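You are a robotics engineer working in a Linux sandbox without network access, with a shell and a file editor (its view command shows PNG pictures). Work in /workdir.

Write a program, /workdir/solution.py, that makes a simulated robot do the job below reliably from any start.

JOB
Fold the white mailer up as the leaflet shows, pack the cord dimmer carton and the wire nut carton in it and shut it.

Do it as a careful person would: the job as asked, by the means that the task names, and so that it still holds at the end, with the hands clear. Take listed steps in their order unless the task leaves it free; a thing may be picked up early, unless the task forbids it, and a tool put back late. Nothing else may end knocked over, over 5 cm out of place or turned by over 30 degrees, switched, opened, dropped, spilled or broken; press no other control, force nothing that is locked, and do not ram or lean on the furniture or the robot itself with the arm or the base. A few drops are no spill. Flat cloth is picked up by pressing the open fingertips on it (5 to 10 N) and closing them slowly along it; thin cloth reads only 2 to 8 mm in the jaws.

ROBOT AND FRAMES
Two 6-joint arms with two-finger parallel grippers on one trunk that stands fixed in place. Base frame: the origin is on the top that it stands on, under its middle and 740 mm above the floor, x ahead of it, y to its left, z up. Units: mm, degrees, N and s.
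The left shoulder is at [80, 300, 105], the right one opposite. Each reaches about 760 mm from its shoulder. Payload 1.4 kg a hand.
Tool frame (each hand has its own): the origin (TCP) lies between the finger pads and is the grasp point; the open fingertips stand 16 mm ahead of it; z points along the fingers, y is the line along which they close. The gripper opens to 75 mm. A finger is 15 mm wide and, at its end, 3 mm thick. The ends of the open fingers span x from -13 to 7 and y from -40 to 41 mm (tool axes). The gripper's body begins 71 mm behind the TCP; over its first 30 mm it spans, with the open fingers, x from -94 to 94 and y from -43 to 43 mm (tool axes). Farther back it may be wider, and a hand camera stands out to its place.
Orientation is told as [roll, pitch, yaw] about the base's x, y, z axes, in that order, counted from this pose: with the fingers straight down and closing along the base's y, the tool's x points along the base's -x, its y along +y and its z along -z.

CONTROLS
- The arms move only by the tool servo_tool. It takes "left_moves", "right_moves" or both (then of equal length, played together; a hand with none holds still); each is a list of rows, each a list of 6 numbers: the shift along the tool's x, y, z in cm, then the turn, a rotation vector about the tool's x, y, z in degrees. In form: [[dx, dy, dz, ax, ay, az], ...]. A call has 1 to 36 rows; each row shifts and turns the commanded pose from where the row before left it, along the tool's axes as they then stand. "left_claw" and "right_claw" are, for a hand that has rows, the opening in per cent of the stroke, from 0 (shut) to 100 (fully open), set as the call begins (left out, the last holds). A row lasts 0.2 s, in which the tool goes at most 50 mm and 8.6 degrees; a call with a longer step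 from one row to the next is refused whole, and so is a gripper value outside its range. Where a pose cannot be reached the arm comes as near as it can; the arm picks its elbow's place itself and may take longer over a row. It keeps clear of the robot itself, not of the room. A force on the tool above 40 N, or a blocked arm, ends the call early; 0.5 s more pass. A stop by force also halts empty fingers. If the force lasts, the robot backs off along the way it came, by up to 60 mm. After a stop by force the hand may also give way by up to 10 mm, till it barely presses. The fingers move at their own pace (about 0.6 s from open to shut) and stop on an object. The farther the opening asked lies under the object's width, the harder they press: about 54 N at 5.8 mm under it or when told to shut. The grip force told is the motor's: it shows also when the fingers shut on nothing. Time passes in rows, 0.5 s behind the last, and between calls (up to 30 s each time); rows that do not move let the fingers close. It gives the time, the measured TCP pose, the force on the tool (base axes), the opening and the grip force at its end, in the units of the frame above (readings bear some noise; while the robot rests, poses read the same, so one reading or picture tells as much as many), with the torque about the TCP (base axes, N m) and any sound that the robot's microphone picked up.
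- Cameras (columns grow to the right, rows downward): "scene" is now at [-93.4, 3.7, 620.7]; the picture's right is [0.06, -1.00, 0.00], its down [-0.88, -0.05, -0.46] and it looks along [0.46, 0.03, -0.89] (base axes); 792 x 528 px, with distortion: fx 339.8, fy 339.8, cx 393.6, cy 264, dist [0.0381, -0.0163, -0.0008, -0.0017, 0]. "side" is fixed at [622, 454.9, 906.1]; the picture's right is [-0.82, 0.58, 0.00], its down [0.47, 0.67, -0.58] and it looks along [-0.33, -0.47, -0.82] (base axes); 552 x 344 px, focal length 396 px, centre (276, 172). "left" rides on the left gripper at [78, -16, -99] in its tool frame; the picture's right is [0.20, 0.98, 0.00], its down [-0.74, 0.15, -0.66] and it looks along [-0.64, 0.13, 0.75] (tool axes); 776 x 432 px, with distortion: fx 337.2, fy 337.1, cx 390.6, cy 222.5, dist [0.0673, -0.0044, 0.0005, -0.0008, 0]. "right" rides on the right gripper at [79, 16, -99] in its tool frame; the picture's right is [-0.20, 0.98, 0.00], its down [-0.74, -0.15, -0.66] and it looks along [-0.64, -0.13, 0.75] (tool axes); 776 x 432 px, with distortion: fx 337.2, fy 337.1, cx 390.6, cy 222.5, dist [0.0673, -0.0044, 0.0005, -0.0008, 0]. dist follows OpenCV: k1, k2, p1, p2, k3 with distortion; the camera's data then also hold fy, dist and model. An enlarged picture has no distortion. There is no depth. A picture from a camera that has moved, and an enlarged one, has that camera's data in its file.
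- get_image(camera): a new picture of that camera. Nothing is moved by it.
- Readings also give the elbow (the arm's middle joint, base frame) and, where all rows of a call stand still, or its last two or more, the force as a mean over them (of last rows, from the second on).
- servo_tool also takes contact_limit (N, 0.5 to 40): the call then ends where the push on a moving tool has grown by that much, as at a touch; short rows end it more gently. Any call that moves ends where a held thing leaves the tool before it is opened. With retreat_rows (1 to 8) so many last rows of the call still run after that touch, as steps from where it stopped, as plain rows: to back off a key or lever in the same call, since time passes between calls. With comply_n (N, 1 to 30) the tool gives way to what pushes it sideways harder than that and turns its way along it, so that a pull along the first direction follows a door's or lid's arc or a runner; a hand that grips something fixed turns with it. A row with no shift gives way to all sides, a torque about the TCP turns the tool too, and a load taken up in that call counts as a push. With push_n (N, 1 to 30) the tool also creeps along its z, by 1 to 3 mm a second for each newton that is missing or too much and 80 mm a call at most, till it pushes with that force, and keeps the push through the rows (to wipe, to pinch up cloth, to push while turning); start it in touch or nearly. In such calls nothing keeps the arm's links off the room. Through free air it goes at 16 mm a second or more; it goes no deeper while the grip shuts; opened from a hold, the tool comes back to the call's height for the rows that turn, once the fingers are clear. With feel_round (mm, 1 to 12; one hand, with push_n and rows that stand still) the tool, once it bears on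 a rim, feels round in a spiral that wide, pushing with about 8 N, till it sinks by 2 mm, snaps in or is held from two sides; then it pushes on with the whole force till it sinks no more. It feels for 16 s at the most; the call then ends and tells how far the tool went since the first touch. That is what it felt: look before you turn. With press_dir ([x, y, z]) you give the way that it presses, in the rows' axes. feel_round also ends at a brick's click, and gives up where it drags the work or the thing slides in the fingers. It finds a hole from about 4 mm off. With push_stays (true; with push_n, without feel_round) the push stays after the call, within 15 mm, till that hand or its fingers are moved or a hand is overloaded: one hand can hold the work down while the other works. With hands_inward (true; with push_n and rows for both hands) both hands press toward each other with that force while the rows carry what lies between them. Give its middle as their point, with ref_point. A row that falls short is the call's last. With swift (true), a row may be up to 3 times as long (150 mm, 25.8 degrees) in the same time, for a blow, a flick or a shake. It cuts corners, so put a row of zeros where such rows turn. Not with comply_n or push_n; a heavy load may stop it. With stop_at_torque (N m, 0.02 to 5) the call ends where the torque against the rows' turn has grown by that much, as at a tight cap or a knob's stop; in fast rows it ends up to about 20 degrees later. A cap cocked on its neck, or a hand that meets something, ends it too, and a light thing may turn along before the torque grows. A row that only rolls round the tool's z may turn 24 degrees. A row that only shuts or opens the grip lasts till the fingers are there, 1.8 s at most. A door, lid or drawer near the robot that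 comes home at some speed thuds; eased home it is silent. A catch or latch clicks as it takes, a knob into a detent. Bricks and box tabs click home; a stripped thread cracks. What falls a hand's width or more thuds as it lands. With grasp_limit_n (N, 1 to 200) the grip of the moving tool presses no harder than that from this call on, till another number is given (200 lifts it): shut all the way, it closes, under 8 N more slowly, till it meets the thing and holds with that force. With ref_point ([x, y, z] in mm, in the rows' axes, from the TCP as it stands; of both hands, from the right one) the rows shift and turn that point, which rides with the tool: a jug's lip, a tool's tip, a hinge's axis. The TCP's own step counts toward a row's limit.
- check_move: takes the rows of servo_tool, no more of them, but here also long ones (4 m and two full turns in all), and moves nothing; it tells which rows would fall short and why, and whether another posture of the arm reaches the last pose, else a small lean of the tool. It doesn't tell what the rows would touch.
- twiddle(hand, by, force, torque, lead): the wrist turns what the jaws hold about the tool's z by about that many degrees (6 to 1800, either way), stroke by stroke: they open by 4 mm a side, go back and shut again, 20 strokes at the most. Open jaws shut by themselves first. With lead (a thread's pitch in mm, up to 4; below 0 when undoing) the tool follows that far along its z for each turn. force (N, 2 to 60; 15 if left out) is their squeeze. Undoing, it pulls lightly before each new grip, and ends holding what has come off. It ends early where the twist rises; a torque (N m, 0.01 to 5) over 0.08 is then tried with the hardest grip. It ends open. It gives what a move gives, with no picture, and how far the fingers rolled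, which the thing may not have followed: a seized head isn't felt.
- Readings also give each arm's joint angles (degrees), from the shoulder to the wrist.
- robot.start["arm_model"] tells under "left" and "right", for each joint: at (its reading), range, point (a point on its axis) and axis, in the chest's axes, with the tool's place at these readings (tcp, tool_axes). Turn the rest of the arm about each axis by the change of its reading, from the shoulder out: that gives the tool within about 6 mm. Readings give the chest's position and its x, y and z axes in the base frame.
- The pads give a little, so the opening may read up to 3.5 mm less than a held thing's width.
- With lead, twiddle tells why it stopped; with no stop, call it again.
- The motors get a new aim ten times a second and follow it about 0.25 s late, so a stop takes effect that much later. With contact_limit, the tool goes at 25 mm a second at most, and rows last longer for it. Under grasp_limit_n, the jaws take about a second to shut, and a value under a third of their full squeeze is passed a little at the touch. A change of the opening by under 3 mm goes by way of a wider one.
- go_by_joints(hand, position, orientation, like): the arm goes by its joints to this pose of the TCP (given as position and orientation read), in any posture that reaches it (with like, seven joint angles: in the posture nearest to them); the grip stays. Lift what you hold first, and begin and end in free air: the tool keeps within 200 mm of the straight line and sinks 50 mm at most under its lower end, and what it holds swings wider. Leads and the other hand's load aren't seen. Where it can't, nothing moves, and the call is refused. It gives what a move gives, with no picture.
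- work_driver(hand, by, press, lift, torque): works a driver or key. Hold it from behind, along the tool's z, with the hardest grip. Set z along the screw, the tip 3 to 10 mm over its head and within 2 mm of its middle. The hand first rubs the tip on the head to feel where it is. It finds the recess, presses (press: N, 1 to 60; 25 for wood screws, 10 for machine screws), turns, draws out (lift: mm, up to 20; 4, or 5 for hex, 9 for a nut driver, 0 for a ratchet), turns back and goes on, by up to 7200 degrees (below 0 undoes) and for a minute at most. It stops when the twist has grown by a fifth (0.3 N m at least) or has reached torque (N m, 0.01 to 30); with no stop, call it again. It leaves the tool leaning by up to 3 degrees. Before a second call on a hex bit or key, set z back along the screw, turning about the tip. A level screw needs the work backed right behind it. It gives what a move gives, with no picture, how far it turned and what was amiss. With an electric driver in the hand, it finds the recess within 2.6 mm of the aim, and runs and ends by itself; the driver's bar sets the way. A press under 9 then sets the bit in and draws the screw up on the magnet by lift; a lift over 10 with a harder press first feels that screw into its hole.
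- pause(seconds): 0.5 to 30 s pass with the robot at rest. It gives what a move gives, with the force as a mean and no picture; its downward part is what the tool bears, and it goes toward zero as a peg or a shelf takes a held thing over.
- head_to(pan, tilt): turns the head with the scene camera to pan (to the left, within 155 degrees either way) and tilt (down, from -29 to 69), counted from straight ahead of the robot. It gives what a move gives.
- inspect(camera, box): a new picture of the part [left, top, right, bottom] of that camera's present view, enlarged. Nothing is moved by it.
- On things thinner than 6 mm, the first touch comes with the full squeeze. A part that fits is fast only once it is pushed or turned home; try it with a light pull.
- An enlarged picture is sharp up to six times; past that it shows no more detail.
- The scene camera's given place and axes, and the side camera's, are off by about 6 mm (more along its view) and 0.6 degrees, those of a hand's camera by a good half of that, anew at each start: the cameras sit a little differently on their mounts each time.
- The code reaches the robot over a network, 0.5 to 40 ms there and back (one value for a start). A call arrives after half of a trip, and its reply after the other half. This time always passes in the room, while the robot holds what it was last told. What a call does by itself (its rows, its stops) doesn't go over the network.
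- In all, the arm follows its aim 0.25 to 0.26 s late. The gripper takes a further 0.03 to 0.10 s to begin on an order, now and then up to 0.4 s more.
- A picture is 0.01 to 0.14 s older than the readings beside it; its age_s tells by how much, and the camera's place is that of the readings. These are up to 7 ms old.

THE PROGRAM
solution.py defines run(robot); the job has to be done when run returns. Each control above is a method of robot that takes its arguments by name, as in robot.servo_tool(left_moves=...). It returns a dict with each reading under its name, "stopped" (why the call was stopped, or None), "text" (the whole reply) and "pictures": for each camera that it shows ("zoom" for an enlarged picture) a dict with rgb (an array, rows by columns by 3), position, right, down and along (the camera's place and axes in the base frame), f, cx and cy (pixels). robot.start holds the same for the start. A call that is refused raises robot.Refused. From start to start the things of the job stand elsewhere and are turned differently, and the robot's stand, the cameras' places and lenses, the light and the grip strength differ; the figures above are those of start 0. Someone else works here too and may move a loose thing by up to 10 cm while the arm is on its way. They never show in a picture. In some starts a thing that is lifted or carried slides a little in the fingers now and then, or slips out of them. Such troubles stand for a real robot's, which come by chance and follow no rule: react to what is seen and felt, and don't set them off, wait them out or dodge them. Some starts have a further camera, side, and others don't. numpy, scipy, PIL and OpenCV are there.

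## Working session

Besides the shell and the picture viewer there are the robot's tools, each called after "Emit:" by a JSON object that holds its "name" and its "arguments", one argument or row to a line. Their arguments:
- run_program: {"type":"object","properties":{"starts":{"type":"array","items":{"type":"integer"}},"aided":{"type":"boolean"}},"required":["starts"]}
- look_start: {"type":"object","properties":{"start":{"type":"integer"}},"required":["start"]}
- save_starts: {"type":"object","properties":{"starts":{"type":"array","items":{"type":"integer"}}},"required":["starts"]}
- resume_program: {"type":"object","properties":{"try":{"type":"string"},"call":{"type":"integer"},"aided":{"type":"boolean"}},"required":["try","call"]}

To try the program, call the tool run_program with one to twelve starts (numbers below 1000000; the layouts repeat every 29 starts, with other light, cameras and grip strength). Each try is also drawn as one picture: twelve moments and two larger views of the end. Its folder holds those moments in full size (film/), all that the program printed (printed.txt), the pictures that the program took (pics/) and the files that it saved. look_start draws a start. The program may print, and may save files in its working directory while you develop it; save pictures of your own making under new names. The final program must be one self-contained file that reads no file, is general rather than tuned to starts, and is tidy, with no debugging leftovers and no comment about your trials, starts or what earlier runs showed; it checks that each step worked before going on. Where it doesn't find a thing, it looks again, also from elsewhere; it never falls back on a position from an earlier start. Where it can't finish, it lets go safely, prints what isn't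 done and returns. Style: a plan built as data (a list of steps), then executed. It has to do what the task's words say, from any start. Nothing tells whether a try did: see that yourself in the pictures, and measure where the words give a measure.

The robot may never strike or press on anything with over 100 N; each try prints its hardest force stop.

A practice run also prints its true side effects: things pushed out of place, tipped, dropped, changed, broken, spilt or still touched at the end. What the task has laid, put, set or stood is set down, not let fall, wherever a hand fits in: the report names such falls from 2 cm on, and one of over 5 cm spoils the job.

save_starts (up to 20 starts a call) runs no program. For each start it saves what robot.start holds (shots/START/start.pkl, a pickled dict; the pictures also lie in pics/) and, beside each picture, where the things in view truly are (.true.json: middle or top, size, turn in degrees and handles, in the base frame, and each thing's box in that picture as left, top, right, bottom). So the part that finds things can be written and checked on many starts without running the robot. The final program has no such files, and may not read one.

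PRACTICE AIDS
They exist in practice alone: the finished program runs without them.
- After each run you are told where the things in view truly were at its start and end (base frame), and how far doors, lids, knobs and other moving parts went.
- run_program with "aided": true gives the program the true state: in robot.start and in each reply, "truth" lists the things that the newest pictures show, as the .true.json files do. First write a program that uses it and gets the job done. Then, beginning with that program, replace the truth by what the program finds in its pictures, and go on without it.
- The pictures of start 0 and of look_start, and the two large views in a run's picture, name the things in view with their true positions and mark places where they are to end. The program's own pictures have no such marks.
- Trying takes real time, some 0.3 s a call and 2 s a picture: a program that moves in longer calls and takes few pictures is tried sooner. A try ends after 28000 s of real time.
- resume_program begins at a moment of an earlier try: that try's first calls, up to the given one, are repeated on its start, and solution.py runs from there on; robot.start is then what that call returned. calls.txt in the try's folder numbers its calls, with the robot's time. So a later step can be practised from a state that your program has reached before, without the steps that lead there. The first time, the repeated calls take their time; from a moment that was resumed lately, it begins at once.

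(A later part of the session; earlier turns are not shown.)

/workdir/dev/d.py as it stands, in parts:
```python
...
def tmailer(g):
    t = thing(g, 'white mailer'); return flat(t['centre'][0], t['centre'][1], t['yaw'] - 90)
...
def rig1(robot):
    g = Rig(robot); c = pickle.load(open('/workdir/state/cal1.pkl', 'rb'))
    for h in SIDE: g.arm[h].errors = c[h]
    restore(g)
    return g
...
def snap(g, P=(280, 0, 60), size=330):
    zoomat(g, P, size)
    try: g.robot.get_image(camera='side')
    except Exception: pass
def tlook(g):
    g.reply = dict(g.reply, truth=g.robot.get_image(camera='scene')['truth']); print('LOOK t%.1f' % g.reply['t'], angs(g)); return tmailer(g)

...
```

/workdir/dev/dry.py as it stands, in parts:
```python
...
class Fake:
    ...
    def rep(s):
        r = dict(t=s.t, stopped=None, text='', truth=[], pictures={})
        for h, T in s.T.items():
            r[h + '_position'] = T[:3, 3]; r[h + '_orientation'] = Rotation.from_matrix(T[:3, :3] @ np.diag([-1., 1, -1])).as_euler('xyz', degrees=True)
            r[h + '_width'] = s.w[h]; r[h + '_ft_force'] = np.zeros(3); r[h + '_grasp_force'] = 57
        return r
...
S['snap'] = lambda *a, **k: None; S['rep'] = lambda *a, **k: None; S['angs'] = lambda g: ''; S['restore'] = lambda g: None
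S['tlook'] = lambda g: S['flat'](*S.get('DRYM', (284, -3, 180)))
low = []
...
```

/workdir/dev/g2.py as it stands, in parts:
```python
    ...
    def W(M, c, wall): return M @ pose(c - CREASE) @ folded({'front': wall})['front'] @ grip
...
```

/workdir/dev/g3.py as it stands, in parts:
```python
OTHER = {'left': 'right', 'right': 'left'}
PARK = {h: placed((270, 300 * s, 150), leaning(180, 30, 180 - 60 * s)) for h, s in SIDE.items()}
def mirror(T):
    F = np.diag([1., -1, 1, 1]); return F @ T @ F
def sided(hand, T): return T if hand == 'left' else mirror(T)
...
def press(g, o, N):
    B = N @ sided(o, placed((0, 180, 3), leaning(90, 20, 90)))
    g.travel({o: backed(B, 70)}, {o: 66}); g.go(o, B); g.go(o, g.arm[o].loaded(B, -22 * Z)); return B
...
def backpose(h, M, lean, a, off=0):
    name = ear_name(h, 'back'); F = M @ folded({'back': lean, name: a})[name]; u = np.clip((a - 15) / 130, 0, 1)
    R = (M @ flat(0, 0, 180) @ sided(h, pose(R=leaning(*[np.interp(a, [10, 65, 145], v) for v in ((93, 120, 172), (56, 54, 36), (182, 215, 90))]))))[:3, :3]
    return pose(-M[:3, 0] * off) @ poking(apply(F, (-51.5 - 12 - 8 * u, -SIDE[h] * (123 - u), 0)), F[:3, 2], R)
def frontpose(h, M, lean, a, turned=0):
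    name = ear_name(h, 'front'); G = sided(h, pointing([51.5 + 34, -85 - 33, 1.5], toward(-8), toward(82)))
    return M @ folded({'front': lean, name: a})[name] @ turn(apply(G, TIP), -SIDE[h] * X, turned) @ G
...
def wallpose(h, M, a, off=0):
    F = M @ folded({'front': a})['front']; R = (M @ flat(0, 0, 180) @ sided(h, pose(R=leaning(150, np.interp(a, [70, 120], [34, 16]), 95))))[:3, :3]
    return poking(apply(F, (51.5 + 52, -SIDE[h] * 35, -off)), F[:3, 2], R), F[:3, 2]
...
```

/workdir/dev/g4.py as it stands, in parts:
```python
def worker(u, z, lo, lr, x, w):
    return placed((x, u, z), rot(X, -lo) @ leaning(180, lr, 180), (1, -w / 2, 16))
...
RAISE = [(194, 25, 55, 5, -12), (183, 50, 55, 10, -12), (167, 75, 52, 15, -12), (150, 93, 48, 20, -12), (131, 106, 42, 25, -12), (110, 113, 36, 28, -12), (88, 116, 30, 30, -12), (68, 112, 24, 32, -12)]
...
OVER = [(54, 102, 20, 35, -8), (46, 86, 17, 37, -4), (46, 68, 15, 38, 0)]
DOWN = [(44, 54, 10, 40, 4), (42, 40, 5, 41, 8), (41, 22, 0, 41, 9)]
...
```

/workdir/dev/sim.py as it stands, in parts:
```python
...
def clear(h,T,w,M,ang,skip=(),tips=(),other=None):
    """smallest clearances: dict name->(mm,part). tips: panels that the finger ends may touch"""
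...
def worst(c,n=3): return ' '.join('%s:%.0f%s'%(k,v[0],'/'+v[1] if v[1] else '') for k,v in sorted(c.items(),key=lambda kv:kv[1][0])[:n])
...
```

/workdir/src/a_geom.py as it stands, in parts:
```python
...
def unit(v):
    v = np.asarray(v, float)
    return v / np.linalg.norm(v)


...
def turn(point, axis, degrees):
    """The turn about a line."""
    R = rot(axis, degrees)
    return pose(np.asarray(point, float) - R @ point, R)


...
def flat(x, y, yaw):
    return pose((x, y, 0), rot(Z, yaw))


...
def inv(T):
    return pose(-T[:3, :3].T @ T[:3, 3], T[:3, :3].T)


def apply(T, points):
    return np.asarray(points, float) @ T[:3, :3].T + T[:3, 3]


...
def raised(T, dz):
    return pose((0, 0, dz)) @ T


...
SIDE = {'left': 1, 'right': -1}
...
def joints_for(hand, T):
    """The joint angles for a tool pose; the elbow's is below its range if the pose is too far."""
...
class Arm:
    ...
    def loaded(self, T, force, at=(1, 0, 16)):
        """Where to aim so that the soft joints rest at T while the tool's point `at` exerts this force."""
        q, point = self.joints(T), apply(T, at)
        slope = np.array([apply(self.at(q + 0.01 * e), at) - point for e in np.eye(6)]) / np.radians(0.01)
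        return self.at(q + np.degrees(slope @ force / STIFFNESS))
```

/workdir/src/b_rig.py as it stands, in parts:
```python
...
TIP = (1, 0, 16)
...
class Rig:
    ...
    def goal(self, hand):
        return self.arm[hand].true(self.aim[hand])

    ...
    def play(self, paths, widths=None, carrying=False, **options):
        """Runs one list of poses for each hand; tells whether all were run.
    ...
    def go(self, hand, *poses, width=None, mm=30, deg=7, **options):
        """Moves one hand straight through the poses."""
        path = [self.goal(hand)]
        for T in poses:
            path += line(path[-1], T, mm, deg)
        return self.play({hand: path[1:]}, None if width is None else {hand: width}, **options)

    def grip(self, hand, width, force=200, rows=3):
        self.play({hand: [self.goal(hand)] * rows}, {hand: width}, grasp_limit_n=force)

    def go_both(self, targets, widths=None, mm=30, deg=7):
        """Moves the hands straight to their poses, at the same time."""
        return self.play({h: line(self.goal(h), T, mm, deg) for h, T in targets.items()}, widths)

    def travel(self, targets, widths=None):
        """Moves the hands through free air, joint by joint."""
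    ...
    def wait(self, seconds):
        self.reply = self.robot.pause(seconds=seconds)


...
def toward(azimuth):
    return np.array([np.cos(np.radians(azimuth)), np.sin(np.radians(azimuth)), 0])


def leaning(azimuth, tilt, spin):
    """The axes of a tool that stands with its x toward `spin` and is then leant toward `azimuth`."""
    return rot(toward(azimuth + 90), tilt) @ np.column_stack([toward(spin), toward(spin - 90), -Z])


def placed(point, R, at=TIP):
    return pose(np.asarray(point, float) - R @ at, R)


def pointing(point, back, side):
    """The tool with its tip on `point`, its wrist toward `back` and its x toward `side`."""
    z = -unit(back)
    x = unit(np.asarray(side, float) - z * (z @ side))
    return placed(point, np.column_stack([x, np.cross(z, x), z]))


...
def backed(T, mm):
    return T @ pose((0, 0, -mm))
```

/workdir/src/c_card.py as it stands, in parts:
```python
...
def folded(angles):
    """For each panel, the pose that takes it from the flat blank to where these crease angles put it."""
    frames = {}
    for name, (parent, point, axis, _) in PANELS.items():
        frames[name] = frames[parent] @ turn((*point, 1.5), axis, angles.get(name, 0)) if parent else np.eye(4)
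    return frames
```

Emit:
{"name": "resume_program", "arguments": {
  "try": "054_start1",
  "call": 219,
  "aided": true
}}

```text
start 1: the program ran to its end; ended at 330 s after 99 calls; force stops 0; side effects: none; picture: runs/059_start1/film.png
truly, at the start (base frame, mm): white mailer middle [296.0, 7.0, 2.0], turned 95.0 degrees; cord dimmer carton middle [250.0, 429.0, 9.0], turned 46.0 degrees; white mailer inside top [292.0, 7.0, 3.0], turned 95.0 degrees; wire nut carton middle [250.0, -322.0, 9.0], turned -56.0 degrees; white mailer left inner wall middle [314.0, -181.0, 2.0], turned to -0.0 degrees (shut 90.0, open 0.0); white mailer left wall top middle [311.0, -147.0, 2.0], turned to -0.0 degrees (shut 90.0, open 0.0); yellow t-shirt middle [50.0, 578.0, 35.0], its own corners (two of the hem, then the upper outer ends) [[77.0, 536.0, 1.0], [40.0, 576.0, 1.0], [77.0, 691.0, 1.0], [86.0, 608.0, 1.0]], the middle of its top edge [71.0, 610.0, 58.0], 16% lying open; white mailer left front ear middle [388.0, -92.0, 2.0], turned to -0.0 degrees (shut 90.0, open 0.0); white mailer left outer wall middle [308.0, -112.0, 2.0], turned to -0.0 degrees (shut 90.0, open 0.0); white mailer left back ear middle [225.0, -108.0, 2.0], turned to 0.0 degrees (shut 90.0, open 0.0); white mailer right inner wall middle [278.0, 195.0, 2.0], turned to -0.0 degrees (shut 90.0, open 0.0); white mailer front wall middle [378.0, 15.0, 2.0], turned to 0.0 degrees (shut 90.0, open 0.0); white mailer left lid wing middle [142.0, -108.0, 2.0], turned to 0.0 degrees (shut 90.0, open 0.0); white mailer right wall top middle [281.0, 161.0, 2.0], turned to -0.0 degrees (shut 90.0, open 0.0); white mailer back wall middle [213.0, -1.0, 2.0], turned to -0.0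 degrees (shut 90.0, open 0.0); white mailer right outer wall middle [285.0, 127.0, 2.0], turned to -0.0 degrees (shut 90.0, open 0.0)
truly, at the end (base frame, mm): white mailer middle [283.0, -5.0, 2.0], turned -87.0 degrees; cord dimmer carton middle [250.0, 429.0, 9.0], turned 46.0 degrees; white mailer inside top [286.0, -4.0, 3.0], turned -87.0 degrees; wire nut carton middle [250.0, -322.0, 9.0], turned -56.0 degrees; white mailer left inner wall middle [273.0, 179.0, 24.0], turned to -0.8 degrees (shut 90.0, open 0.0); white mailer right lid wing middle [337.0, -102.0, 114.0], turned to 0.5 degrees (shut 90.0, open 0.0); white mailer left lid wing middle [327.0, 98.0, 114.0], turned to 0.0 degrees (shut 90.0, open 0.0); white mailer left wall top middle [275.0, 149.0, 7.0], turned to 26.6 degrees (shut 90.0, open 0.0); white mailer right wall top middle [287.0, -90.0, 65.0], turned to 90.7 degrees (shut 90.0, open 0.0); white mailer left outer wall middle [276.0, 115.0, 4.0], turned to 3.7 degrees (shut 90.0, open 0.0); white mailer right outer wall middle [287.0, -93.0, 33.0], turned to 89.6 degrees (shut 90.0, open 0.0); white mailer left back ear middle [309.0, 93.0, 31.0], turned to 59.1 degrees (shut 90.0, open 0.0); white mailer right inner wall middle [287.0, -86.0, 34.0], turned to 88.7 degrees (shut 90.0, open 0.0); white mailer right back ear middle [315.0, -88.0, 31.0], turned to 89.5 degrees (shut 90.0, open 0.0); white mailer left front ear middle [250.0, 79.0, 31.0], turned to 88.3 degrees (shut 90.0, open 0.0); white mailer tuck flap middle [331.0, -2.0, 192.0], turned to 0.1 degrees (shut 90.0, open 0.0)
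truly, parts that move: white mailer left inner wall turns from 90 (shut) to 0 (open) degrees: -0 at the start, -0.8 to 9.4 on the way, -0.8 at the end; white mailer left wall top turns from 90 (shut) to 0 (open) degrees: -0 at the start, -0 to 26.7 on the way, 26.6 at the end; white mailer left front ear turns from 90 (shut) to 0 (open) degrees: -0 at the start, -0 to 93.5 on the way, 88.3 at the end; white mailer left outer wall turns from 90 (shut) to 0 (open) degrees: -0 at the start, -0 to 18.8 on the way, 3.7 at the end; white mailer left back ear turns from 90 (shut) to 0 (open) degrees: 0 at the start, 0 to 69.4 on the way, 59.1 at the end; white mailer right inner wall turns from 90 (shut) to 0 (open) degrees: -0 at the start, -0 to 110.7 on the way, 88.7 at the end; white mailer front wall turns from 90 (shut) to 0 (open) degrees: 0 at the start, 0 to 91.3 on the way, 91.2 at the end; white mailer left lid wing turns from 90 (shut) to 0 (open) degrees: 0 at the start, -0.1 to 0 on the way, 0 at the end
6 riouwa=89.6 frwa=91.1 lewato=26.7
down t308.7 l [ 8.9 63.7 21.3] lag [-0.1 -2.3 -0.7] [-0.1 -0.2 -0.1] F [ 0.7  0.3 -0.1] w 50.2 0.0  M ([282.0, -6.0, 2.0], -87.0, 0) lefrea=88.8 lebaea=68.5 leouwa=4.8 riwato=90.7 frwa=91.1 ribaea=89.5 bawa=91.2 lewato=26.6 riinwa=88.6 riouwa=89.6
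light t309.6 l [ 9.5 74.8 19.3] lag [ 0.5 -0.2 -0.7] [ 0.1 -0.2  0. ] F [ 0.5 -0.5 -0.8] w 32.2 0.1  M ([282.0, -6.0, 2.0], -87.0, 0) lefrea=89.1 lebaea=68.5 leouwa=4.8 riwato=90.7 lewato=26.6 ribaea=89.5 frwa=91.1 riinwa=88.6 bawa=91.2 riouwa=89.6
squeeze t310.8 l [ 8.7 83.6 20.3] lag [-0.3 -1.4 -0.7] [-0.4 -0.3  0.3] F [ 0.7 -0.6  0.4] w 1.9 57.0  M ([282.0, -6.0, 2.0], -87.0, 0) lefrea=89.8 lebaea=68.5 leouwa=4.9 riwato=90.7 lewato=26.6 ribaea=89.5 riinwa=88.6 riouwa=89.6 frwa=91.1
16 t312.7 l [ 8.7 82.6 18.5] lag [-0.3 -2.4  2.5] [-0.4 -0.4 -0.1] F [-4.4  1.4  9.1] w 2.4 14.8  M ([282.0, -6.0, 2.0], -87.0, 0) lefrea=91.5 lebaea=68.5 leouwa=4.9 riwato=90.7 lewato=26.6 ribaea=89.5 riinwa=88.6 riouwa=89.6 frwa=91.3
12 t313.6 l [ 9.6 81.9 16.6] lag [ 0.6 -3.1  4.6] [-0.5 -0.4 -0.3] F [-6.5  2.5 14.9] w 2.4 15.4  M ([282.0, -6.0, 2.0], -87.0, 0) lefrea=92.9 lebaea=68.5 leouwa=4.9 riwato=90.7 lewato=26.6 ribaea=89.5 riinwa=88.6 riouwa=89.6 frwa=91.3 bawa=91.2
8 t315.0 l [11.7 81.2 12.1] lag [ 2.7 -3.8  4.1] [-0.6 -0.7 -0.3] F [-3.4  0.2 10.6] w 2.6 9.3  M ([282.0, -6.0, 2.0], -87.0, 0) lefrea=93.5 lebaea=68.5 leouwa=4.9 riwato=90.7 lewato=26.6 ribaea=89.5 riinwa=88.6 riouwa=89.6 frwa=91.3 bawa=91.2
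open t315.8 l [10.  83.1 13.3] lag [ 1.  -1.9 -0.7] [-0.2 -0.1 -0.1] F [-0.8 -0.2 -0.8] w 29.5 0.1  M ([282.0, -6.0, 2.0], -87.0, 0) lefrea=89.1 lebaea=59.0 leouwa=3.6 riwato=90.7 lewato=26.6 ribaea=89.5 riinwa=88.6 riouwa=89.6 frwa=91.2
LOOK t316.9 M ([282.0, -6.0, 2.0], -87.0, 0) lefrea=89.0 riwato=90.7 ribaea=89.5 riinwa=88.6 riouwa=89.6 lebaea=58.9 frwa=91.2 leouwa=3.6
12 t321.9 l [-10.7  79.3  56.3] lag [ 0.3 -0.9 -0.8] [ 0.2  0.  -0.1] F [0.3 0.2 1.2] w 0.0 43.5  M ([282.0, -5.0, 2.0], -87.0, 0) lefrea=89.0 lebaea=59.0 riwato=90.7 leouwa=3.6 ribaea=89.5 riinwa=88.7 riouwa=89.6 frwa=91.2 lewato=26.6
24 t322.6 l [-15.4  78.2  52.9] lag [6.9 0.7 3.8] [ 0.6 -2.1 -0.4] F [ 0.6 -0.6  7.7] w 0.0 43.5  M ([282.0, -5.0, 2.0], -87.0, 0) lefrea=89.0 lebaea=59.0 riwato=90.7 leouwa=3.6 ribaea=89.5 frwa=91.2 riinwa=88.7 riouwa=89.6 lewato=26.6
LOOK t330.4 M ([283.0, -5.0, 2.0], -87.0, 0) lewato=26.6 riwato=90.7 leouwa=3.7 riouwa=89.6 rifrea=89.5 lebaea=59.1 riinwa=88.7 ribaea=89.5 lefrea=88.3
```

```bash
cd /workdir && head -17 runs/059_start1/printed.txt | cut -c1-200
```

```text
restored /workdir/runs/054_start1/aims.pkl 267.7
squeeze t268.9 r [ 11.8 -83.4  22.3] lag [2.8 1.6 1.3] [ 0.2 -0.9  0. ] F [1.5 2.1 1.3] w 8.4 55.8  M ([279.0, -1.0, 2.0], -86.0, 0) riinwa=110.7 riouwa=90.0 ribaea=89.5 riwato=69.4 rifrea=89.5 lebaea
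  TEXT heard: click
16 t270.7 r [ 12.1 -84.2  19.8] lag [3.1 0.8 3.8] [-0.1 -1.2  0. ] F [-3.5 -2.2 11.2] w 9.4 11.2  M ([279.0, -1.0, 2.0], -86.0, 0) riinwa=100.2 riouwa=89.7 ribaea=89.5 riwato=80.2 rifrea=89.5 lebaea=6
12 t271.6 r [ 12.9 -84.   17.1] lag [3.9 1.  5.1] [-0.2 -1.3  0.1] F [-3.9 -2.2 11.1] w 9.4 10.0  M ([279.0, -1.0, 2.0], -86.0, 0) riouwa=89.8 riinwa=99.5 ribaea=89.5 rifrea=89.5 riwato=80.8 lebaea=66
8 t272.6 r [ 14.2 -83.7  13.6] lag [5.2 1.3 5.6] [-0.2 -1.7 -0. ] F [-2.7 -1.9 11.9] w 9.4 11.1  M ([279.0, -1.0, 2.0], -86.0, 0) riouwa=89.8 riinwa=99.4 ribaea=89.5 rifrea=89.5 riwato=80.9 lebaea=66.
open t273.3 r [  9.3 -85.7  12.8] lag [ 0.3 -0.7 -1.2] [-0.6 -0.5 -0. ] F [0.5 0.6 0. ] w 30.2 0.0  M ([279.0, -1.0, 2.0], -86.0, 0) riouwa=89.6 riinwa=98.6 rifrea=89.5 ribaea=89.5 riwato=80.7 lebaea=
LOOK t274.4 M ([279.0, -1.0, 2.0], -86.0, 0) riwato=80.7 rifrea=89.5 riinwa=98.6 riouwa=89.6 lebaea=66.4 ribaea=89.5 frwa=91.2 bawa=90.9
12 t279.4 r [ -4.4 -81.   63.8] lag [ 7.7 -0.1  6.8] [-0.7 -2.8  0.4] F [-0.4 -0.4 10.8] w 0.0 40.0  M ([279.0, -1.0, 2.0], -86.0, 0) riwato=88.4 riinwa=90.9 riouwa=89.6 rifrea=89.5 ribaea=89.5 lebaea
24 t280.2 r [ -4.3 -81.7  62. ] lag [20.2 -2.8 13.2] [-1.6 -6.1  0.8] F [-1.2  0.3 21.9] w 0.0 39.7  M ([279.0, -1.0, 2.0], -86.0, 0) riwato=90.9 riinwa=88.5 riouwa=89.6 rifrea=89.5 ribaea=89.5 lebaea
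LOOK t287.6 M ([281.0, -4.0, 2.0], -87.0, 0) riwato=91.0 riouwa=89.6 rifrea=89.5 lebaea=66.4 riinwa=88.4 ribaea=89.5 lefrea=88.9
grip t293.6 r [ 63.5 -64.3 105.1] lag [-0.8  1.7 -0.6] [0.1 0.1 0.1] F [ 0.5 -0.5 -0.2] w 2.4 53.7  M ([281.0, -4.0, 8.0], -87.0, 7) riwato=91.0 ribaea=89.5 riinwa=88.4 riouwa=89.6 bawa=91.0 rifrea=89
tilt t295.1 r [ 63.7 -74.3 107.4] lag [ 1.3  1.  -3. ] [-0.7 -0.3 -0.5] F [-0.2  0.3 -0.3] w 2.4 53.6  M ([284.0, -6.0, 14.0], -87.0, 7) riwato=91.0 ribaea=89.5 riinwa=88.4 riouwa=89.6 bawa=91.0 rifre
press t298.3 r [ 63.8 -67.4 100.5] lag [ 3.7 20.8 31. ] [ 9.5 -3.5  3.4] F [ 1.6 -3.1 16.9] w 2.4 53.9  M ([283.0, -6.0, 9.0], -87.0, 9) leinwa=3.7 lewato=4.1 riwato=90.9 li=3.1 ribaea=89.5 riinwa=88.
raising t299.9 l [-10.9 184.4  47.6] lag [ 1.1  1.4 -2.4] [ 0.6 -0.3 -0.1] F [ 0.4  1.5 -0.5] w 0.0 41.2  M ([282.0, -7.0, 5.0], -87.0, 4) leinwa=9.4 lewato=10.3 riwato=90.9 li=3.7 ribaea=89.4 leouwa=
raised t303.4 l [-12.   67.7 112.6] lag [-0.  -0.3  0.6] [-0.1  0.1 -0.3] F [-0.4  1.7 -1.3] w 0.0 40.8  M ([282.0, -7.0, 5.0], -87.0, 4) riwato=90.8 li=6.2 ribaea=89.4 lefrea=88.8 riinwa=88.5 riouwa=
over t306.2 l [-1.5 70.5 61. ] lag [-1.5  0.3 -0.5] [-0.2  0.2 -0.1] F [-0.8  0.1 -0.8] w 50.2 0.0  M ([282.0, -6.0, 5.0], -87.0, 4) lefrea=88.8 lebaea=69.4 riwato=90.8 li=6.2 leouwa=5.3 ribaea=89.4 f
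```

```bash
cd /workdir
cat > dev/g5.py <<'EOF'
def lidgrip(lean):
    return flat(0, 0, 180) @ folded({'back': lean})['back'] @ pointing([-114.5 - 42, -66, 1.5], toward(250), toward(340))
def back_ear(g, h, M, lean=69, top=135):
    P = lambda a, off=0: backpose(h, M, lean, a, off)
    g.travel({h: backed(P(0, 24), 60)}, {h: 0}); g.go(h, P(0, 24))
    g.go(h, *[P(a) for a in np.linspace(0, top, 16)], mm=9, deg=8.4); rep(g, h, M, 'back')
    g.wait(9)
    g.go(h, *[P(a) for a in np.linspace(top - 8, 110, 4)], deg=8.4); g.go(h, raised(P(110), 75))
def front_ear(g, h, M, lean=85, top=149, rest=-20):
    P = lambda a, t=0: frontpose(h, M, lean, a, t)
    g.travel({h: backed(P(rest, 18 - rest), 60)}, {h: 48}); g.go(h, P(rest, 18 - rest))
    g.play({h: [P(a, 18 - a) for a in np.linspace(rest, 18, 7)]}, {h: 0})
    g.play({h: [P(a) for a in np.linspace(25, top, 17)]}); rep(g, h, M, 'front')
    g.wait(8)
    g.go(h, *[P(a) for a in np.linspace(top - 7, 115, 5)]); g.grip(h, 26, rows=2); g.go(h, backed(g.goal(h), 60)); tlook(g)
def set_front(g, h, M, lean=70):
    P = lambda a, off=0: wallpose(h, M, a, off)[0]
    g.travel({h: raised(P(lean, 18), 50)}, {h: 0}); g.go(h, P(lean, 18), P(lean), *[P(a) for a in np.linspace(lean + 10, 140, 8)])
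    for F, a in ((12, 146), (20, 150)):
        T, n = wallpose(h, M, a); g.go(h, g.arm[h].loaded(T, F * unit(n - 0.5 * Z)))
    g.wait(11); rep(g, h, M, 'held')
    g.go(h, *[P(a) for a in np.linspace(142, 85, 7)], P(85, 12), raised(P(85, 12), 50)); tlook(g)
def side(g, h, M, lean):
    o = OTHER[h]; N = M @ flat(0, 0, 180); W = lambda k, w=0: N @ sided(h, worker(*k, w)); H = lambda a: N @ sided(o, lidgrip(a))
    near = turn(apply(backed(H(lean), 68), TIP), Z, 10 * SIDE[o]) @ backed(H(lean), 68); up = max(lean, 84)
    g.travel({o: near, h: W((250, 60, 55, 0, -12))}, {o: 50, h: 0}); g.go_both({o: H(lean), h: W((240, 6, 55, 0, -12))}); g.grip(o, 0); rep(g, o, N, 'grip')
    tilt = N @ turn((0, -88 * SIDE[h], 0), X * SIDE[h], 5) @ inv(N)
    g.go(o, H(up), raised(tilt @ H(up), 3)); rep(g, o, N, 'tilt')
    g.go(h, W((197, 5, 55, 0, -12)), mm=10)
    g.go(o, H(up), g.arm[o].loaded(H(up), -18 * Z), mm=10); rep(g, o, N, 'press')
    g.go(h, *[W(k) for k in RAISE[:2]], mm=12); rep(g, h, N, 'raising')
    g.go(h, *[W(k) for k in RAISE[2:]], mm=12); rep(g, h, N, 'raised')
    g.go(h, W(RAISE[-1], 50), width=50, mm=9)
    g.go(h, *[W(k, 50) for k in OVER], mm=12); rep(g, h, N, 'over')
    g.go(o, g.arm[o].loaded(H(91), -12 * Z - 2.5 * N[:3, 0]))
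    g.go(h, *[W(k, 50) for k in DOWN], mm=12); rep(g, h, N, 'down')
    g.go(h, W((59, 20, 0, 41, 9), 32), width=32, mm=8)
    g.go(h, W((80, 21, 0, 39, 9), 10), width=0); rep(g, h, N, 'squeeze')
    g.grip(h, 0, 8, 2); g.go(h, W((80, 10, 0, 39, 9), 10), mm=3); rep(g, h, N, 'slid')
    g.go(h, W((80, 14, 0, 39, 9), 10), width=30, grasp_limit_n=200); g.go(h, backed(g.goal(h), 80))
    P = lambda z: N @ sided(h, placed((0, 84, z), leaning(180, 18, 90), (1.5, 0, 16)))
    g.go(h, P(100), width=0); g.go(h, P(69), P(66), g.arm[h].loaded(P(66), -22 * Z)); rep(g, h, N, 'home')
    g.go(o, H(90), H(83), mm=6); rep(g, o, N, 'back'); g.grip(o, 44); g.go(o, backed(H(85), 73))
    g.go(h, P(66), P(100)); g.travel(PARK)
def run(robot):
    g = rig1(robot); M = tlook(g)
    for h in SIDE:
        o = OTHER[h]; g.travel({h: PARK[h]}); B = press(g, o, M @ flat(0, 0, 180))
        if h == 'left': set_front(g, h, M)
        back_ear(g, h, M); front_ear(g, h, M)
        g.go(o, B, backed(B, 70)); M = tmailer(g)
    g.travel(PARK); M = tlook(g)
    side(g, 'left', M, 68); M = tlook(g)
    side(g, 'right', M, 86); M = tlook(g); snap(g, (285, 0, 40), 200)
EOF
sed -i "s/^S\['tlook'\] = /S['tmailer'] = S['tlook'] = /" dev/dry.py
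./mk.sh src/a_geom.py src/b_rig.py src/c_card.py dev/d.py dev/g1.py dev/g3.py dev/g4.py dev/g5.py;  python3 dev/dry.py 042_start1 2>&1 | cut -c1-200 | head -8
```

```text
dry ok 90 calls 201 s
```

Emit:
{"name": "resume_program", "arguments": {
  "try": "042_start1",
  "call": 97,
  "aided": true
}}

```text
start 1: the program ran to its end; ended at 333 s after 105 calls; force stops 0; side effects: none; picture: runs/060_start1/film.png
truly, at the start (base frame, mm): white mailer middle [296.0, 7.0, 2.0], turned 95.0 degrees; cord dimmer carton middle [250.0, 429.0, 9.0], turned 46.0 degrees; white mailer inside top [292.0, 7.0, 3.0], turned 95.0 degrees; wire nut carton middle [250.0, -322.0, 9.0], turned -56.0 degrees; white mailer left inner wall middle [314.0, -181.0, 2.0], turned to -0.0 degrees (shut 90.0, open 0.0); white mailer left wall top middle [311.0, -147.0, 2.0], turned to -0.0 degrees (shut 90.0, open 0.0); yellow t-shirt middle [50.0, 578.0, 35.0], its own corners (two of the hem, then the upper outer ends) [[77.0, 536.0, 1.0], [40.0, 576.0, 1.0], [77.0, 691.0, 1.0], [86.0, 608.0, 1.0]], the middle of its top edge [71.0, 610.0, 58.0], 16% lying open; white mailer left front ear middle [388.0, -92.0, 2.0], turned to -0.0 degrees (shut 90.0, open 0.0); white mailer left outer wall middle [308.0, -112.0, 2.0], turned to -0.0 degrees (shut 90.0, open 0.0); white mailer left back ear middle [225.0, -108.0, 2.0], turned to 0.0 degrees (shut 90.0, open 0.0); white mailer right inner wall middle [278.0, 195.0, 2.0], turned to -0.0 degrees (shut 90.0, open 0.0); white mailer front wall middle [378.0, 15.0, 2.0], turned to 0.0 degrees (shut 90.0, open 0.0); white mailer left lid wing middle [142.0, -108.0, 2.0], turned to 0.0 degrees (shut 90.0, open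 0.0); white mailer right wall top middle [281.0, 161.0, 2.0], turned to -0.0 degrees (shut 90.0, open 0.0); white mailer back wall middle [213.0, -1.0, 2.0], turned to -0.0 degrees (shut 90.0, open 0.0); white mailer right outer wall middle [285.0, 127.0, 2.0], turned to -0.0 degrees (shut 90.0, open 0.0)
truly, at the end (base frame, mm): white mailer middle [275.0, -2.0, 2.0], turned -90.0 degrees; cord dimmer carton middle [250.0, 429.0, 9.0], turned 46.0 degrees; white mailer inside top [279.0, -2.0, 3.0], turned -90.0 degrees; wire nut carton middle [250.0, -322.0, 9.0], turned -56.0 degrees; white mailer right lid wing middle [340.0, -102.0, 114.0], turned to -0.2 degrees (shut 90.0, open 0.0); white mailer left lid wing middle [339.0, 98.0, 114.0], turned to 0.3 degrees (shut 90.0, open 0.0); white mailer right wall top middle [275.0, -87.0, 65.0], turned to 90.5 degrees (shut 90.0, open 0.0); white mailer left wall top middle [274.0, 83.0, 64.0], turned to 91.1 degrees (shut 90.0, open 0.0); white mailer right outer wall middle [275.0, -90.0, 33.0], turned to 89.5 degrees (shut 90.0, open 0.0); white mailer right front ear middle [244.0, -87.0, 33.0], turned to 89.4 degrees (shut 90.0, open 0.0); white mailer left outer wall middle [274.0, 87.0, 33.0], turned to 89.5 degrees (shut 90.0, open 0.0); white mailer right inner wall middle [275.0, -83.0, 34.0], turned to 88.8 degrees (shut 90.0, open 0.0); white mailer right back ear middle [307.0, -87.0, 34.0], turned to 89.4 degrees (shut 90.0, open 0.0); white mailer left front ear middle [243.0, 83.0, 33.0], turned to 89.4 degrees (shut 90.0, open 0.0); white mailer left inner wall middle [274.0, 80.0, 34.0], turned to 88.3 degrees (shut 90.0, open 0.0); white mailer left back ear middle [306.0, 83.0, 34.0], turned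 to 89.4 degrees (shut 90.0, open 0.0)
truly, parts that move: white mailer left inner wall turns from 90 (shut) to 0 (open) degrees: -0 at the start, -0 to 111 on the way, 88.3 at the end; white mailer left wall top turns from 90 (shut) to 0 (open) degrees: -0 at the start, -0.6 to 96 on the way, 91.1 at the end; white mailer left front ear turns from 90 (shut) to 0 (open) degrees: -0 at the start, -32.9 to 149.2 on the way, 89.4 at the end; white mailer left outer wall turns from 90 (shut) to 0 (open) degrees: -0 at the start, -3.1 to 90.5 on the way, 89.5 at the end; white mailer left back ear turns from 90 (shut) to 0 (open) degrees: 0 at the start, 0 to 146.2 on the way, 89.4 at the end; white mailer right inner wall turns from 90 (shut) to 0 (open) degrees: -0 at the start, -0 to 110.3 on the way, 88.8 at the end; white mailer front wall turns from 90 (shut) to 0 (open) degrees: 0 at the start, 0 to 149.8 on the way, 85.5 at the end; white mailer left lid wing turns from 90 (shut) to 0 (open) degrees: 0 at the start, -1.5 to 1.3 on the way, 0.3 at the end
2.0, 9.0], -89.0, 5) lewato=92.2 lebaea=89.4 leinwa=87.1 leouwa=89.5 bawa=84.3 lefrea=89.4
press t301.6 l [ 58.   67.3 101.9] lag [  4.8 -20.   32.4] [-8.8 -4.8 -4.2] F [ 0.2 -0.6 16.9] w 2.4 56.8  M ([275.0, -2.0, 3.0], -90.0, 2) riinwa=4.1 riwato=4.5 lewato=92.2 li=4.1 lebaea=89.4 riouwa=7.2 leinwa=87.1 leouwa=89.5 bawa=84.3 lefrea=89.4
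raising t303.1 r [ -12.4 -183.7   46.7] lag [-0.4 -0.7 -3.3] [-0.7 -0.6  0.1] F [ 1.5 -1.3 -1.3] w 0.0 41.2  M ([274.0, -1.0, 4.0], -90.0, 2) riinwa=9.4 riwato=10.3 lewato=92.2 li=4.5 lebaea=89.4 riouwa=19.7 leinwa=87.1 leouwa=89.5 bawa=84.3 rifrea=88.1
raised t306.6 r [-11.3 -70.5 110.6] lag [ 0.7 -2.5 -1.4] [-0.8 -0.4 -0. ] F [ 0.1 -1.3 -0.6] w 0.0 41.5  M ([274.0, -1.0, 4.0], -90.0, 2) riinwa=11.1 riwato=13.2 lewato=92.2 li=4.7 lebaea=89.4 rifrea=90.1 riouwa=90.4 leinwa=87.1 leouwa=89.5 ribaea=90.1
over t309.5 r [  0.  -66.4  63.5] lag [0.  3.8 2. ] [ 0.9 -0.2  0.1] F [-1.1  0.2  2.5] w 50.4 0.1  M ([274.0, -1.0, 4.0], -90.0, 2) riwato=79.9 riinwa=10.8 riouwa=90.3 rifrea=89.9 ribaea=89.9 lewato=92.2 li=4.8 lebaea=89.4 frwa=85.2 leinwa=87.1
down t312.4 r [ 11.6 -64.7  22.8] lag [2.6 1.3 0.8] [ 0.1 -0.7 -0.3] F [-0.2 -0.6  0.9] w 49.7 0.2  M ([275.0, -1.0, 2.0], -90.0, 0) riinwa=42.4 riouwa=90.1 ribaea=89.6 riwato=96.1 rifrea=89.6 lewato=91.9 bawa=89.6 lebaea=89.4 frwa=85.3 leinwa=87.5
squeeze t314.6 r [ 12.2 -84.2  22.6] lag [3.2 0.8 1.6] [-0.1 -1.1 -0.5] F [-1.6 -0.4  1.3] w 8.4 57.0  M ([274.0, -1.0, 2.0], -90.0, 0) riinwa=110.3 riouwa=90.0 ribaea=89.5 riwato=69.8 rifrea=89.5 lewato=91.8 lebaea=89.4 leinwa=87.5 leouwa=89.6
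  TEXT heard: click
slid t316.9 r [ 14.  -84.4  15.5] lag [5.  0.6 5.5] [-0.5 -1.7 -0.2] F [-3.4 -2.3 10.9] w 9.4 10.2  M ([274.0, -1.0, 2.0], -90.0, 0) riouwa=90.0 riinwa=99.2 ribaea=89.5 riwato=81.1 rifrea=89.6 lewato=91.8 lebaea=89.4 leinwa=87.5 bawa=89.7
home t323.5 r [ -3.5 -80.5  62.5] lag [17.7 -1.5 12. ] [-1.2 -5.5  0.6] F [ 0.  -0.3 17.1] w 0.0 41.0  M ([274.0, -1.0, 2.0], -90.0, 0) riwato=90.3 riinwa=89.0 riouwa=90.2 rifrea=89.7 ribaea=89.7 lewato=91.8 lebaea=89.4 leinwa=87.5 leouwa=89.5
back t325.9 l [ 60.4  65.  105.9] lag [-3.9 -1.   0.2] [-0.2  0.8  0.1] F [-1.2  4.   4.7] w 2.4 57.0  M ([275.0, -2.0, 2.0], -90.0, 0) riwato=90.4 riinwa=88.9 riouwa=90.1 rifrea=89.6 ribaea=89.6 lewato=91.1 lebaea=89.4 leinwa=88.3 leouwa=89.5
LOOK t332.7 M ([275.0, -2.0, 2.0], -90.0, 0) riwato=90.5 lewato=91.1 riouwa=89.5 rifrea=89.4 leouwa=89.5 riinwa=88.8 ribaea=89.4 lefrea=89.4 leinwa=88.3 lebaea=89.4
```

```bash
cd /workdir && head -27 runs/060_start1/printed.txt | sed 's/ lag .*\] w / w /' | cut -c1-230
```

```text
restored /workdir/runs/042_start1/aims.pkl 119.4
LOOK t119.4 M ([287.0, -3.0, 2.0], -90.0, 0) frwa=69.9 bawa=69.2
held t143.3 l [  9.8 -35.8  25.5] w 0.0 40.5  M ([287.0, -3.0, 2.0], -90.0, 0) frwa=149.8 lefrea=-32.9 rifrea=-32.9 bawa=69.2
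LOOK t145.9 M ([287.0, -3.0, 2.0], -90.0, 0) frwa=89.1 rifrea=-15.3 lefrea=-15.3 bawa=69.2
back t156.6 l [-34.8 -58.7  27.8] w 0.0 40.4  M ([287.0, -3.0, 2.0], -90.0, 0) lebaea=146.0 bawa=70.9 lefrea=-15.2 rifrea=-15.2 frwa=89.1
front t180.4 l [ 43.1 -58.   38.2] w 1.9 57.0  M ([282.0, -3.0, 2.0], -89.0, 0) lefrea=149.2 frwa=85.8 lebaea=86.7 rifrea=-15.2 bawa=69.3
LOOK t192.5 M ([283.0, -3.0, 2.0], -89.0, 0) lefrea=88.5 lebaea=86.7 rifrea=-15.2 frwa=85.1 bawa=69.3
back t210.2 r [-34.6  60.5  27.6] w 0.0 43.2  M ([282.0, -3.0, 2.0], -89.0, 0) ribaea=146.5 bawa=70.9 rifrea=-15.2 frwa=85.1 lefrea=88.4 lebaea=86.7
front t233.9 r [41.8 58.1 37.4] w 1.9 56.8  M ([279.0, -3.0, 3.0], -90.0, 1) rifrea=148.9 frwa=85.2 leouwa=-3.1 ribaea=87.0 lefrea=88.3 lebaea=86.6 bawa=68.0
LOOK t246.2 M ([279.0, -3.0, 2.0], -90.0, 0) rifrea=88.4 ribaea=87.0 lefrea=88.3 lebaea=86.6 frwa=84.7 bawa=68.0
LOOK t249.5 M ([279.0, -3.0, 2.0], -90.0, 0) rifrea=88.3 ribaea=87.0 lefrea=88.3 lebaea=86.6
grip t255.5 r [ 90.4 -66.9  98.4] w 2.2 57.0  M ([279.0, -3.0, 2.0], -90.0, 0) ribaea=87.0 bawa=68.4 rifrea=88.3 lefrea=88.3
tilt t256.9 r [ 62.7 -75.4 107.5] w 2.2 56.8  M ([277.0, -3.0, 9.0], -90.0, 4) ribaea=87.0 bawa=82.4 rifrea=88.2 riouwa=3.8
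press t260.2 r [ 63.1 -67.9 100.5] w 2.2 56.4  M ([277.0, -3.0, 2.0], -90.0, 0) leinwa=4.5 lewato=5.0 li=4.2 ribaea=87.0 leouwa=8.4 bawa=80.6 rifrea=88.2 lefrea=88.3 lebaea=86.6
raising t261.7 l [-11.5 184.6  48.4] w 0.0 39.4  M ([277.0, -3.0, 2.0], -90.0, 0) leinwa=9.5 lewato=10.4 li=4.9 ribaea=87.0 leouwa=20.9 bawa=79.7 lefrea=88.3 lebaea=86.6 rifrea=88.2
raised t265.2 l [-11.6  70.6 110.5] w 0.0 39.3  M ([277.0, -3.0, 2.0], -90.0, 0) leinwa=11.6 lewato=13.8 li=5.4 ribaea=87.0 lefrea=90.1 leouwa=90.4 lebaea=90.2 bawa=79.3 frwa=84.7
over t268.1 l [-1.1 66.9 63.1] w 50.2 0.0  M ([278.0, -3.0, 2.0], -90.0, 0) lewato=62.4 leinwa=29.6 leouwa=90.4 lefrea=90.1 lebaea=90.4 li=5.6 ribaea=87.0 frwa=84.6 bawa=79.3
down t270.5 l [10.6 63.9 24.9] w 50.2 0.8  M ([278.0, -3.0, 2.0], -91.0, 0) leinwa=40.4 leouwa=90.3 lewato=95.4 lebaea=89.8 lefrea=89.8 bawa=90.9 ribaea=87.0 frwa=84.8
squeeze t273.1 l [10.4 84.4 21.8] w 8.4 56.8  M ([278.0, -3.0, 2.0], -90.0, 0) leinwa=111.0 leouwa=90.0 lebaea=89.5 lewato=69.1 lefrea=89.5 ribaea=86.9 bawa=91.0 frwa=85.2
  TEXT heard: click
slid t275.4 l [13.4 85.4 14.1] w 9.4 10.6  M ([278.0, -3.0, 2.0], -90.0, 0) leouwa=90.2 leinwa=99.8 lebaea=89.7 lefrea=89.8 lewato=80.5 ribaea=86.9 bawa=91.1 frwa=85.2
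home t282.4 l [-4.4 81.6 62.8] w 0.0 40.6  M ([277.0, -3.0, 2.0], -90.0, 0) lewato=91.6 leinwa=87.7 leouwa=89.6 lefrea=89.4 lebaea=89.5 ribaea=86.9 frwa=85.2 bawa=91.1
back t284.7 r [ 62.4 -66.3 106.1] w 2.2 57.4  M ([278.0, -3.0, 2.0], -90.0, 0) lewato=92.2 leinwa=87.1 leouwa=89.5 lefrea=89.4 lebaea=89.4 ribaea=86.9 frwa=85.2 bawa=84.2
LOOK t291.1 M ([278.0, -3.0, 2.0], -90.0, 0) lewato=92.2 rifrea=88.2 leouwa=89.5 ribaea=86.9 lefrea=89.4 leinwa=87.1 lebaea=89.4
grip t297.1 l [ 57.9  64.8 106.7] w 2.4 57.0  M ([275.0, -3.0, 2.0], -89.0, 0) lewato=92.2 lebaea=89.4 leinwa=87.1 leouwa=89.5 bawa=84.3 lefrea=89.4
tilt t298.1 l [ 57.9  75.  110. ] w 2.4 57.3  M ([276.0, -2.0, 9.0], -89.0, 5) lewato=92.2 lebaea=89.4 leinwa=87.1 leouwa=89.5 bawa=84.3 lefrea=89.4
press t301.6 l [ 58.   67.3 101.9] w 2.4 56.8  M ([275.0, -2.0, 3.0], -90.0, 2) riinwa=4.1 riwato=4.5 lewato=92.2 li=4.1 lebaea=89.4 riouwa=7.2 leinwa=87.1 leouwa=89.5 bawa=84.3 lefrea=89.4
```

```bash
cd /workdir
tail -2 runs/060_start1/calls.txt; cat > dev/s18.py <<'EOF'
exec(open('/workdir/dev/sim.py').read()); TIP=(1,0,16); exec(open('/workdir/dev/g3.py').read())
BOX={'front':85.5,'back':84.3,**{a+b:90 for a in ('left ','right ') for b in ('front ear','back ear','outer','top','inner')}}
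M=flat(275,0,180); N=M@flat(0,0,180)
def wing(a,s,d,t,sx):
    F=flat(0,0,180)@folded({'back':84.3,'right wing':a})['right wing']
    return F@pointing([-114.5-s,-77-d,1.5],toward(270-t),toward(270-t-90*sx))
for sx in (1,-1):
  for t in (20,35,50,65):
    print('sx',sx,'t',t)
    for a in (0,50,100,120,135,150):
        T=N@wing(a,58,28,t,sx); out=[]
        for b in (min(a,55),a):
            c=clear('left',T,3,M,dict(BOX,**{'right wing':a,'left wing':b}),skip=('right wing',),other=(N@mirror(wing(b,58,28,t,sx)),3)); out.append(c)
        print('  ',a,worst(out[0],3),'| sym %.0f'%out[1]['hand'][0],joints_for('left',T).round())
EOF
python3 dev/s18.py
```

```text
201 332.7 s inspect
202 332.8 s get_image
sx 1 t 20
   0 joints:18 lid:24/f+0 flap:35/f+0 | sym 196 [  2.  12. 127.  42.  20.  95.]
   50 joints:-60 lid:24/f-0 front:37/body | sym 174 [  36.  -38.  171.  -19.   85. -178.]
   100 front:10/f+2 right front ear:15/f-2 right inner:15/f-2 | sym -85 [  75.    5.  131.   35.  154. -102.]
   120 hand:-38 front:3/f+2 joints:8 | sym -74 [ 74.  30.  99.  80. 151. -61.]
   135 hand:-42 joints:-16 front:0/arm | sym -89 [ 71.  46.  76. 104. 144. -42.]
   150 hand:-43 joints:-38 left inner:5/body | sym -78 [ 67.  63.  48. 126. 136. -31.]
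sx 1 t 35
   0 joints:21 lid:23/f+0 flap:34/f+0 | sym 193 [  4.   8. 120.  52.  35.  97.]
   50 joints:-62 lid:22/f-0 flap:37/f-0 | sym 172 [ 35. -38. 156.  12.  84. 180.]
   100 joints:15 lid:22/f+0 right inner:35/f-2 | sym -88 [  72.    1.  123.   47.  139. -103.]
   120 hand:-27 joints:13 lid:18/f+0 | sym -75 [ 71.  22.  98.  75. 138. -73.]
   135 hand:-71 joints:-7 lid:13/f+0 | sym -85 [ 69.  38.  77.  95. 134. -56.]
   150 hand:-42 joints:-27 flap:5/body | sym -78 [ 65.  54.  50. 115. 128. -43.]
sx 1 t 50
   0 joints:17 lid:22/f+0 flap:33/f+0 | sym 191 [  9.   6. 112.  61.  50. 101.]
   50 joints:-60 lid:21/f-0 flap:34/f-0 | sym 170 [ 35. -29. 139.  34.  84. 178.]
   100 joints:11 lid:21/f+0 hand:39 | sym -81 [  66.   -0.  114.   57.  123. -107.]
   120 hand:-14 joints:12 lid:17/f+0 | sym -82 [ 67.  18.  94.  76. 124. -82.]
   135 hand:-56 joints:-2 lid:13/f+0 | sym -78 [ 65.  31.  76.  90. 122. -66.]
   150 hand:-52 joints:-18 flap:-1/body | sym -74 [ 62.  46.  54. 106. 118. -53.]
sx 1 t 65
   0 joints:12 lid:21/f+0 flap:31/f+0 | sym 114 [ 15.   7. 103.  69.  64. 106.]
   50 joints:-59 lid:20/f-0 flap:32/f-0 | sym 138 [ 35. -16. 123.  54.  85. 177.]
   100 joints:6 lid:20/f+0 hand:22 | sym -83 [  59.    2.  105.   67.  108. -112.]
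   120 hand:-22 joints:10 lid:16/f+0 | sym -89 [ 61.  16.  89.  78. 110. -90.]
   135 hand:-42 joints:0 flap:7/body | sym -76 [ 60.  26.  75.  88. 109. -75.]
   150 hand:-57 joints:-11 flap:-1/body | sym -80 [ 58.  38.  58.  99. 107. -61.]
sx -1 t 20
   0 joints:19 lid:25/f+0 flap:33/f-0 | sym 197 [  8.   2. 118.  45.  21. -68.]
   50 lid:24/f+0 joints:25 flap:34/f+0 | sym 176 [ 35. -35. 150.  -1.  84.   1.]
   100 lid:24/f-0 joints:26 flap:38/f-0 | sym -83 [ 67.  -4. 121.  39. 152.  61.]
   120 hand:-25 joints:3 lid:20/f-0 | sym -78 [ 68.  21.  92.  85. 154. 107.]
   135 hand:-41 joints:-25 front:12/cam | sym -80 [ 66.  38.  69. 113. 148. 131.]
   150 joints:-48 hand:-43 left wing:-3/arm | sym -77 [ 63.  56.  42. 136. 139. 145.]
sx -1 t 35
   0 lid:24/f+0 flap:31/f+0 joints:33 | sym 194 [ 14.   3. 109.  55.  36. -66.]
   50 lid:23/f+0 flap:31/f+0 joints:41 | sym 134 [ 35. -25. 134.  20.  84.  -0.]
   100 lid:23/f-0 flap:30/f-0 hand:35 | sym -82 [ 60.  -2. 111.  50. 136.  61.]
   120 hand:-23 joints:9 lid:19/f-0 | sym -89 [ 62.  16.  90.  79. 140.  92.]
   135 hand:-58 joints:-12 flap:6/body | sym -80 [ 61.  31.  71. 100. 137. 113.]
   150 hand:-41 joints:-32 flap:-1/body | sym -81 [ 58.  46.  49. 120. 132. 130.]
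sx -1 t 50
   0 lid:21/f+1 flap:22/f+2 joints:25 | sym 147 [ 21.   6.  99.  63.  51. -63.]
   50 flap:18/f-2 lid:21/f+1 joints:48 | sym 90 [ 36. -12. 117.  40.  85.  -1.]
   100 flap:5/f-2 hand:15 lid:20/f-0 | sym -89 [ 52.   3. 101.  60. 120.  57.]
   120 hand:-15 flap:-1/f-2 joints:10 | sym -79 [ 54.  15.  86.  78. 125.  83.]
   135 hand:-35 joints:-5 flap:-1/f-2 | sym -87 [ 54.  26.  72.  93. 125. 101.]
   150 hand:-49 joints:-20 flap:-1/f-1 | sym -81 [ 53.  37.  56. 108. 122. 117.]
sx -1 t 65
   0 flap:-0/f-2 lid:9/f+1 joints:16 | sym 87 [ 28.  12.  88.  72.  65. -59.]
   50 flap:-1/f-2 lid:9/f+1 joints:30 | sym 48 [36.  2. 99. 58. 85. -2.]
   100 hand:-5 flap:-1/body lid:8/f-1 | sym -64 [ 45.  10.  89.  70. 106.  53.]
   120 hand:-25 flap:-1/body lid:4/f-1 | sym -82 [ 47.  17.  80.  80. 110.  76.]
   135 hand:-32 flap:-1/f-2 joints:-1 | sym -89 [ 47.  23.  72.  89. 111.  92.]
   150 hand:-31 joints:-10 flap:-1/f-2 | sym -80 [ 46.  30.  63.  98. 110. 107.]
```

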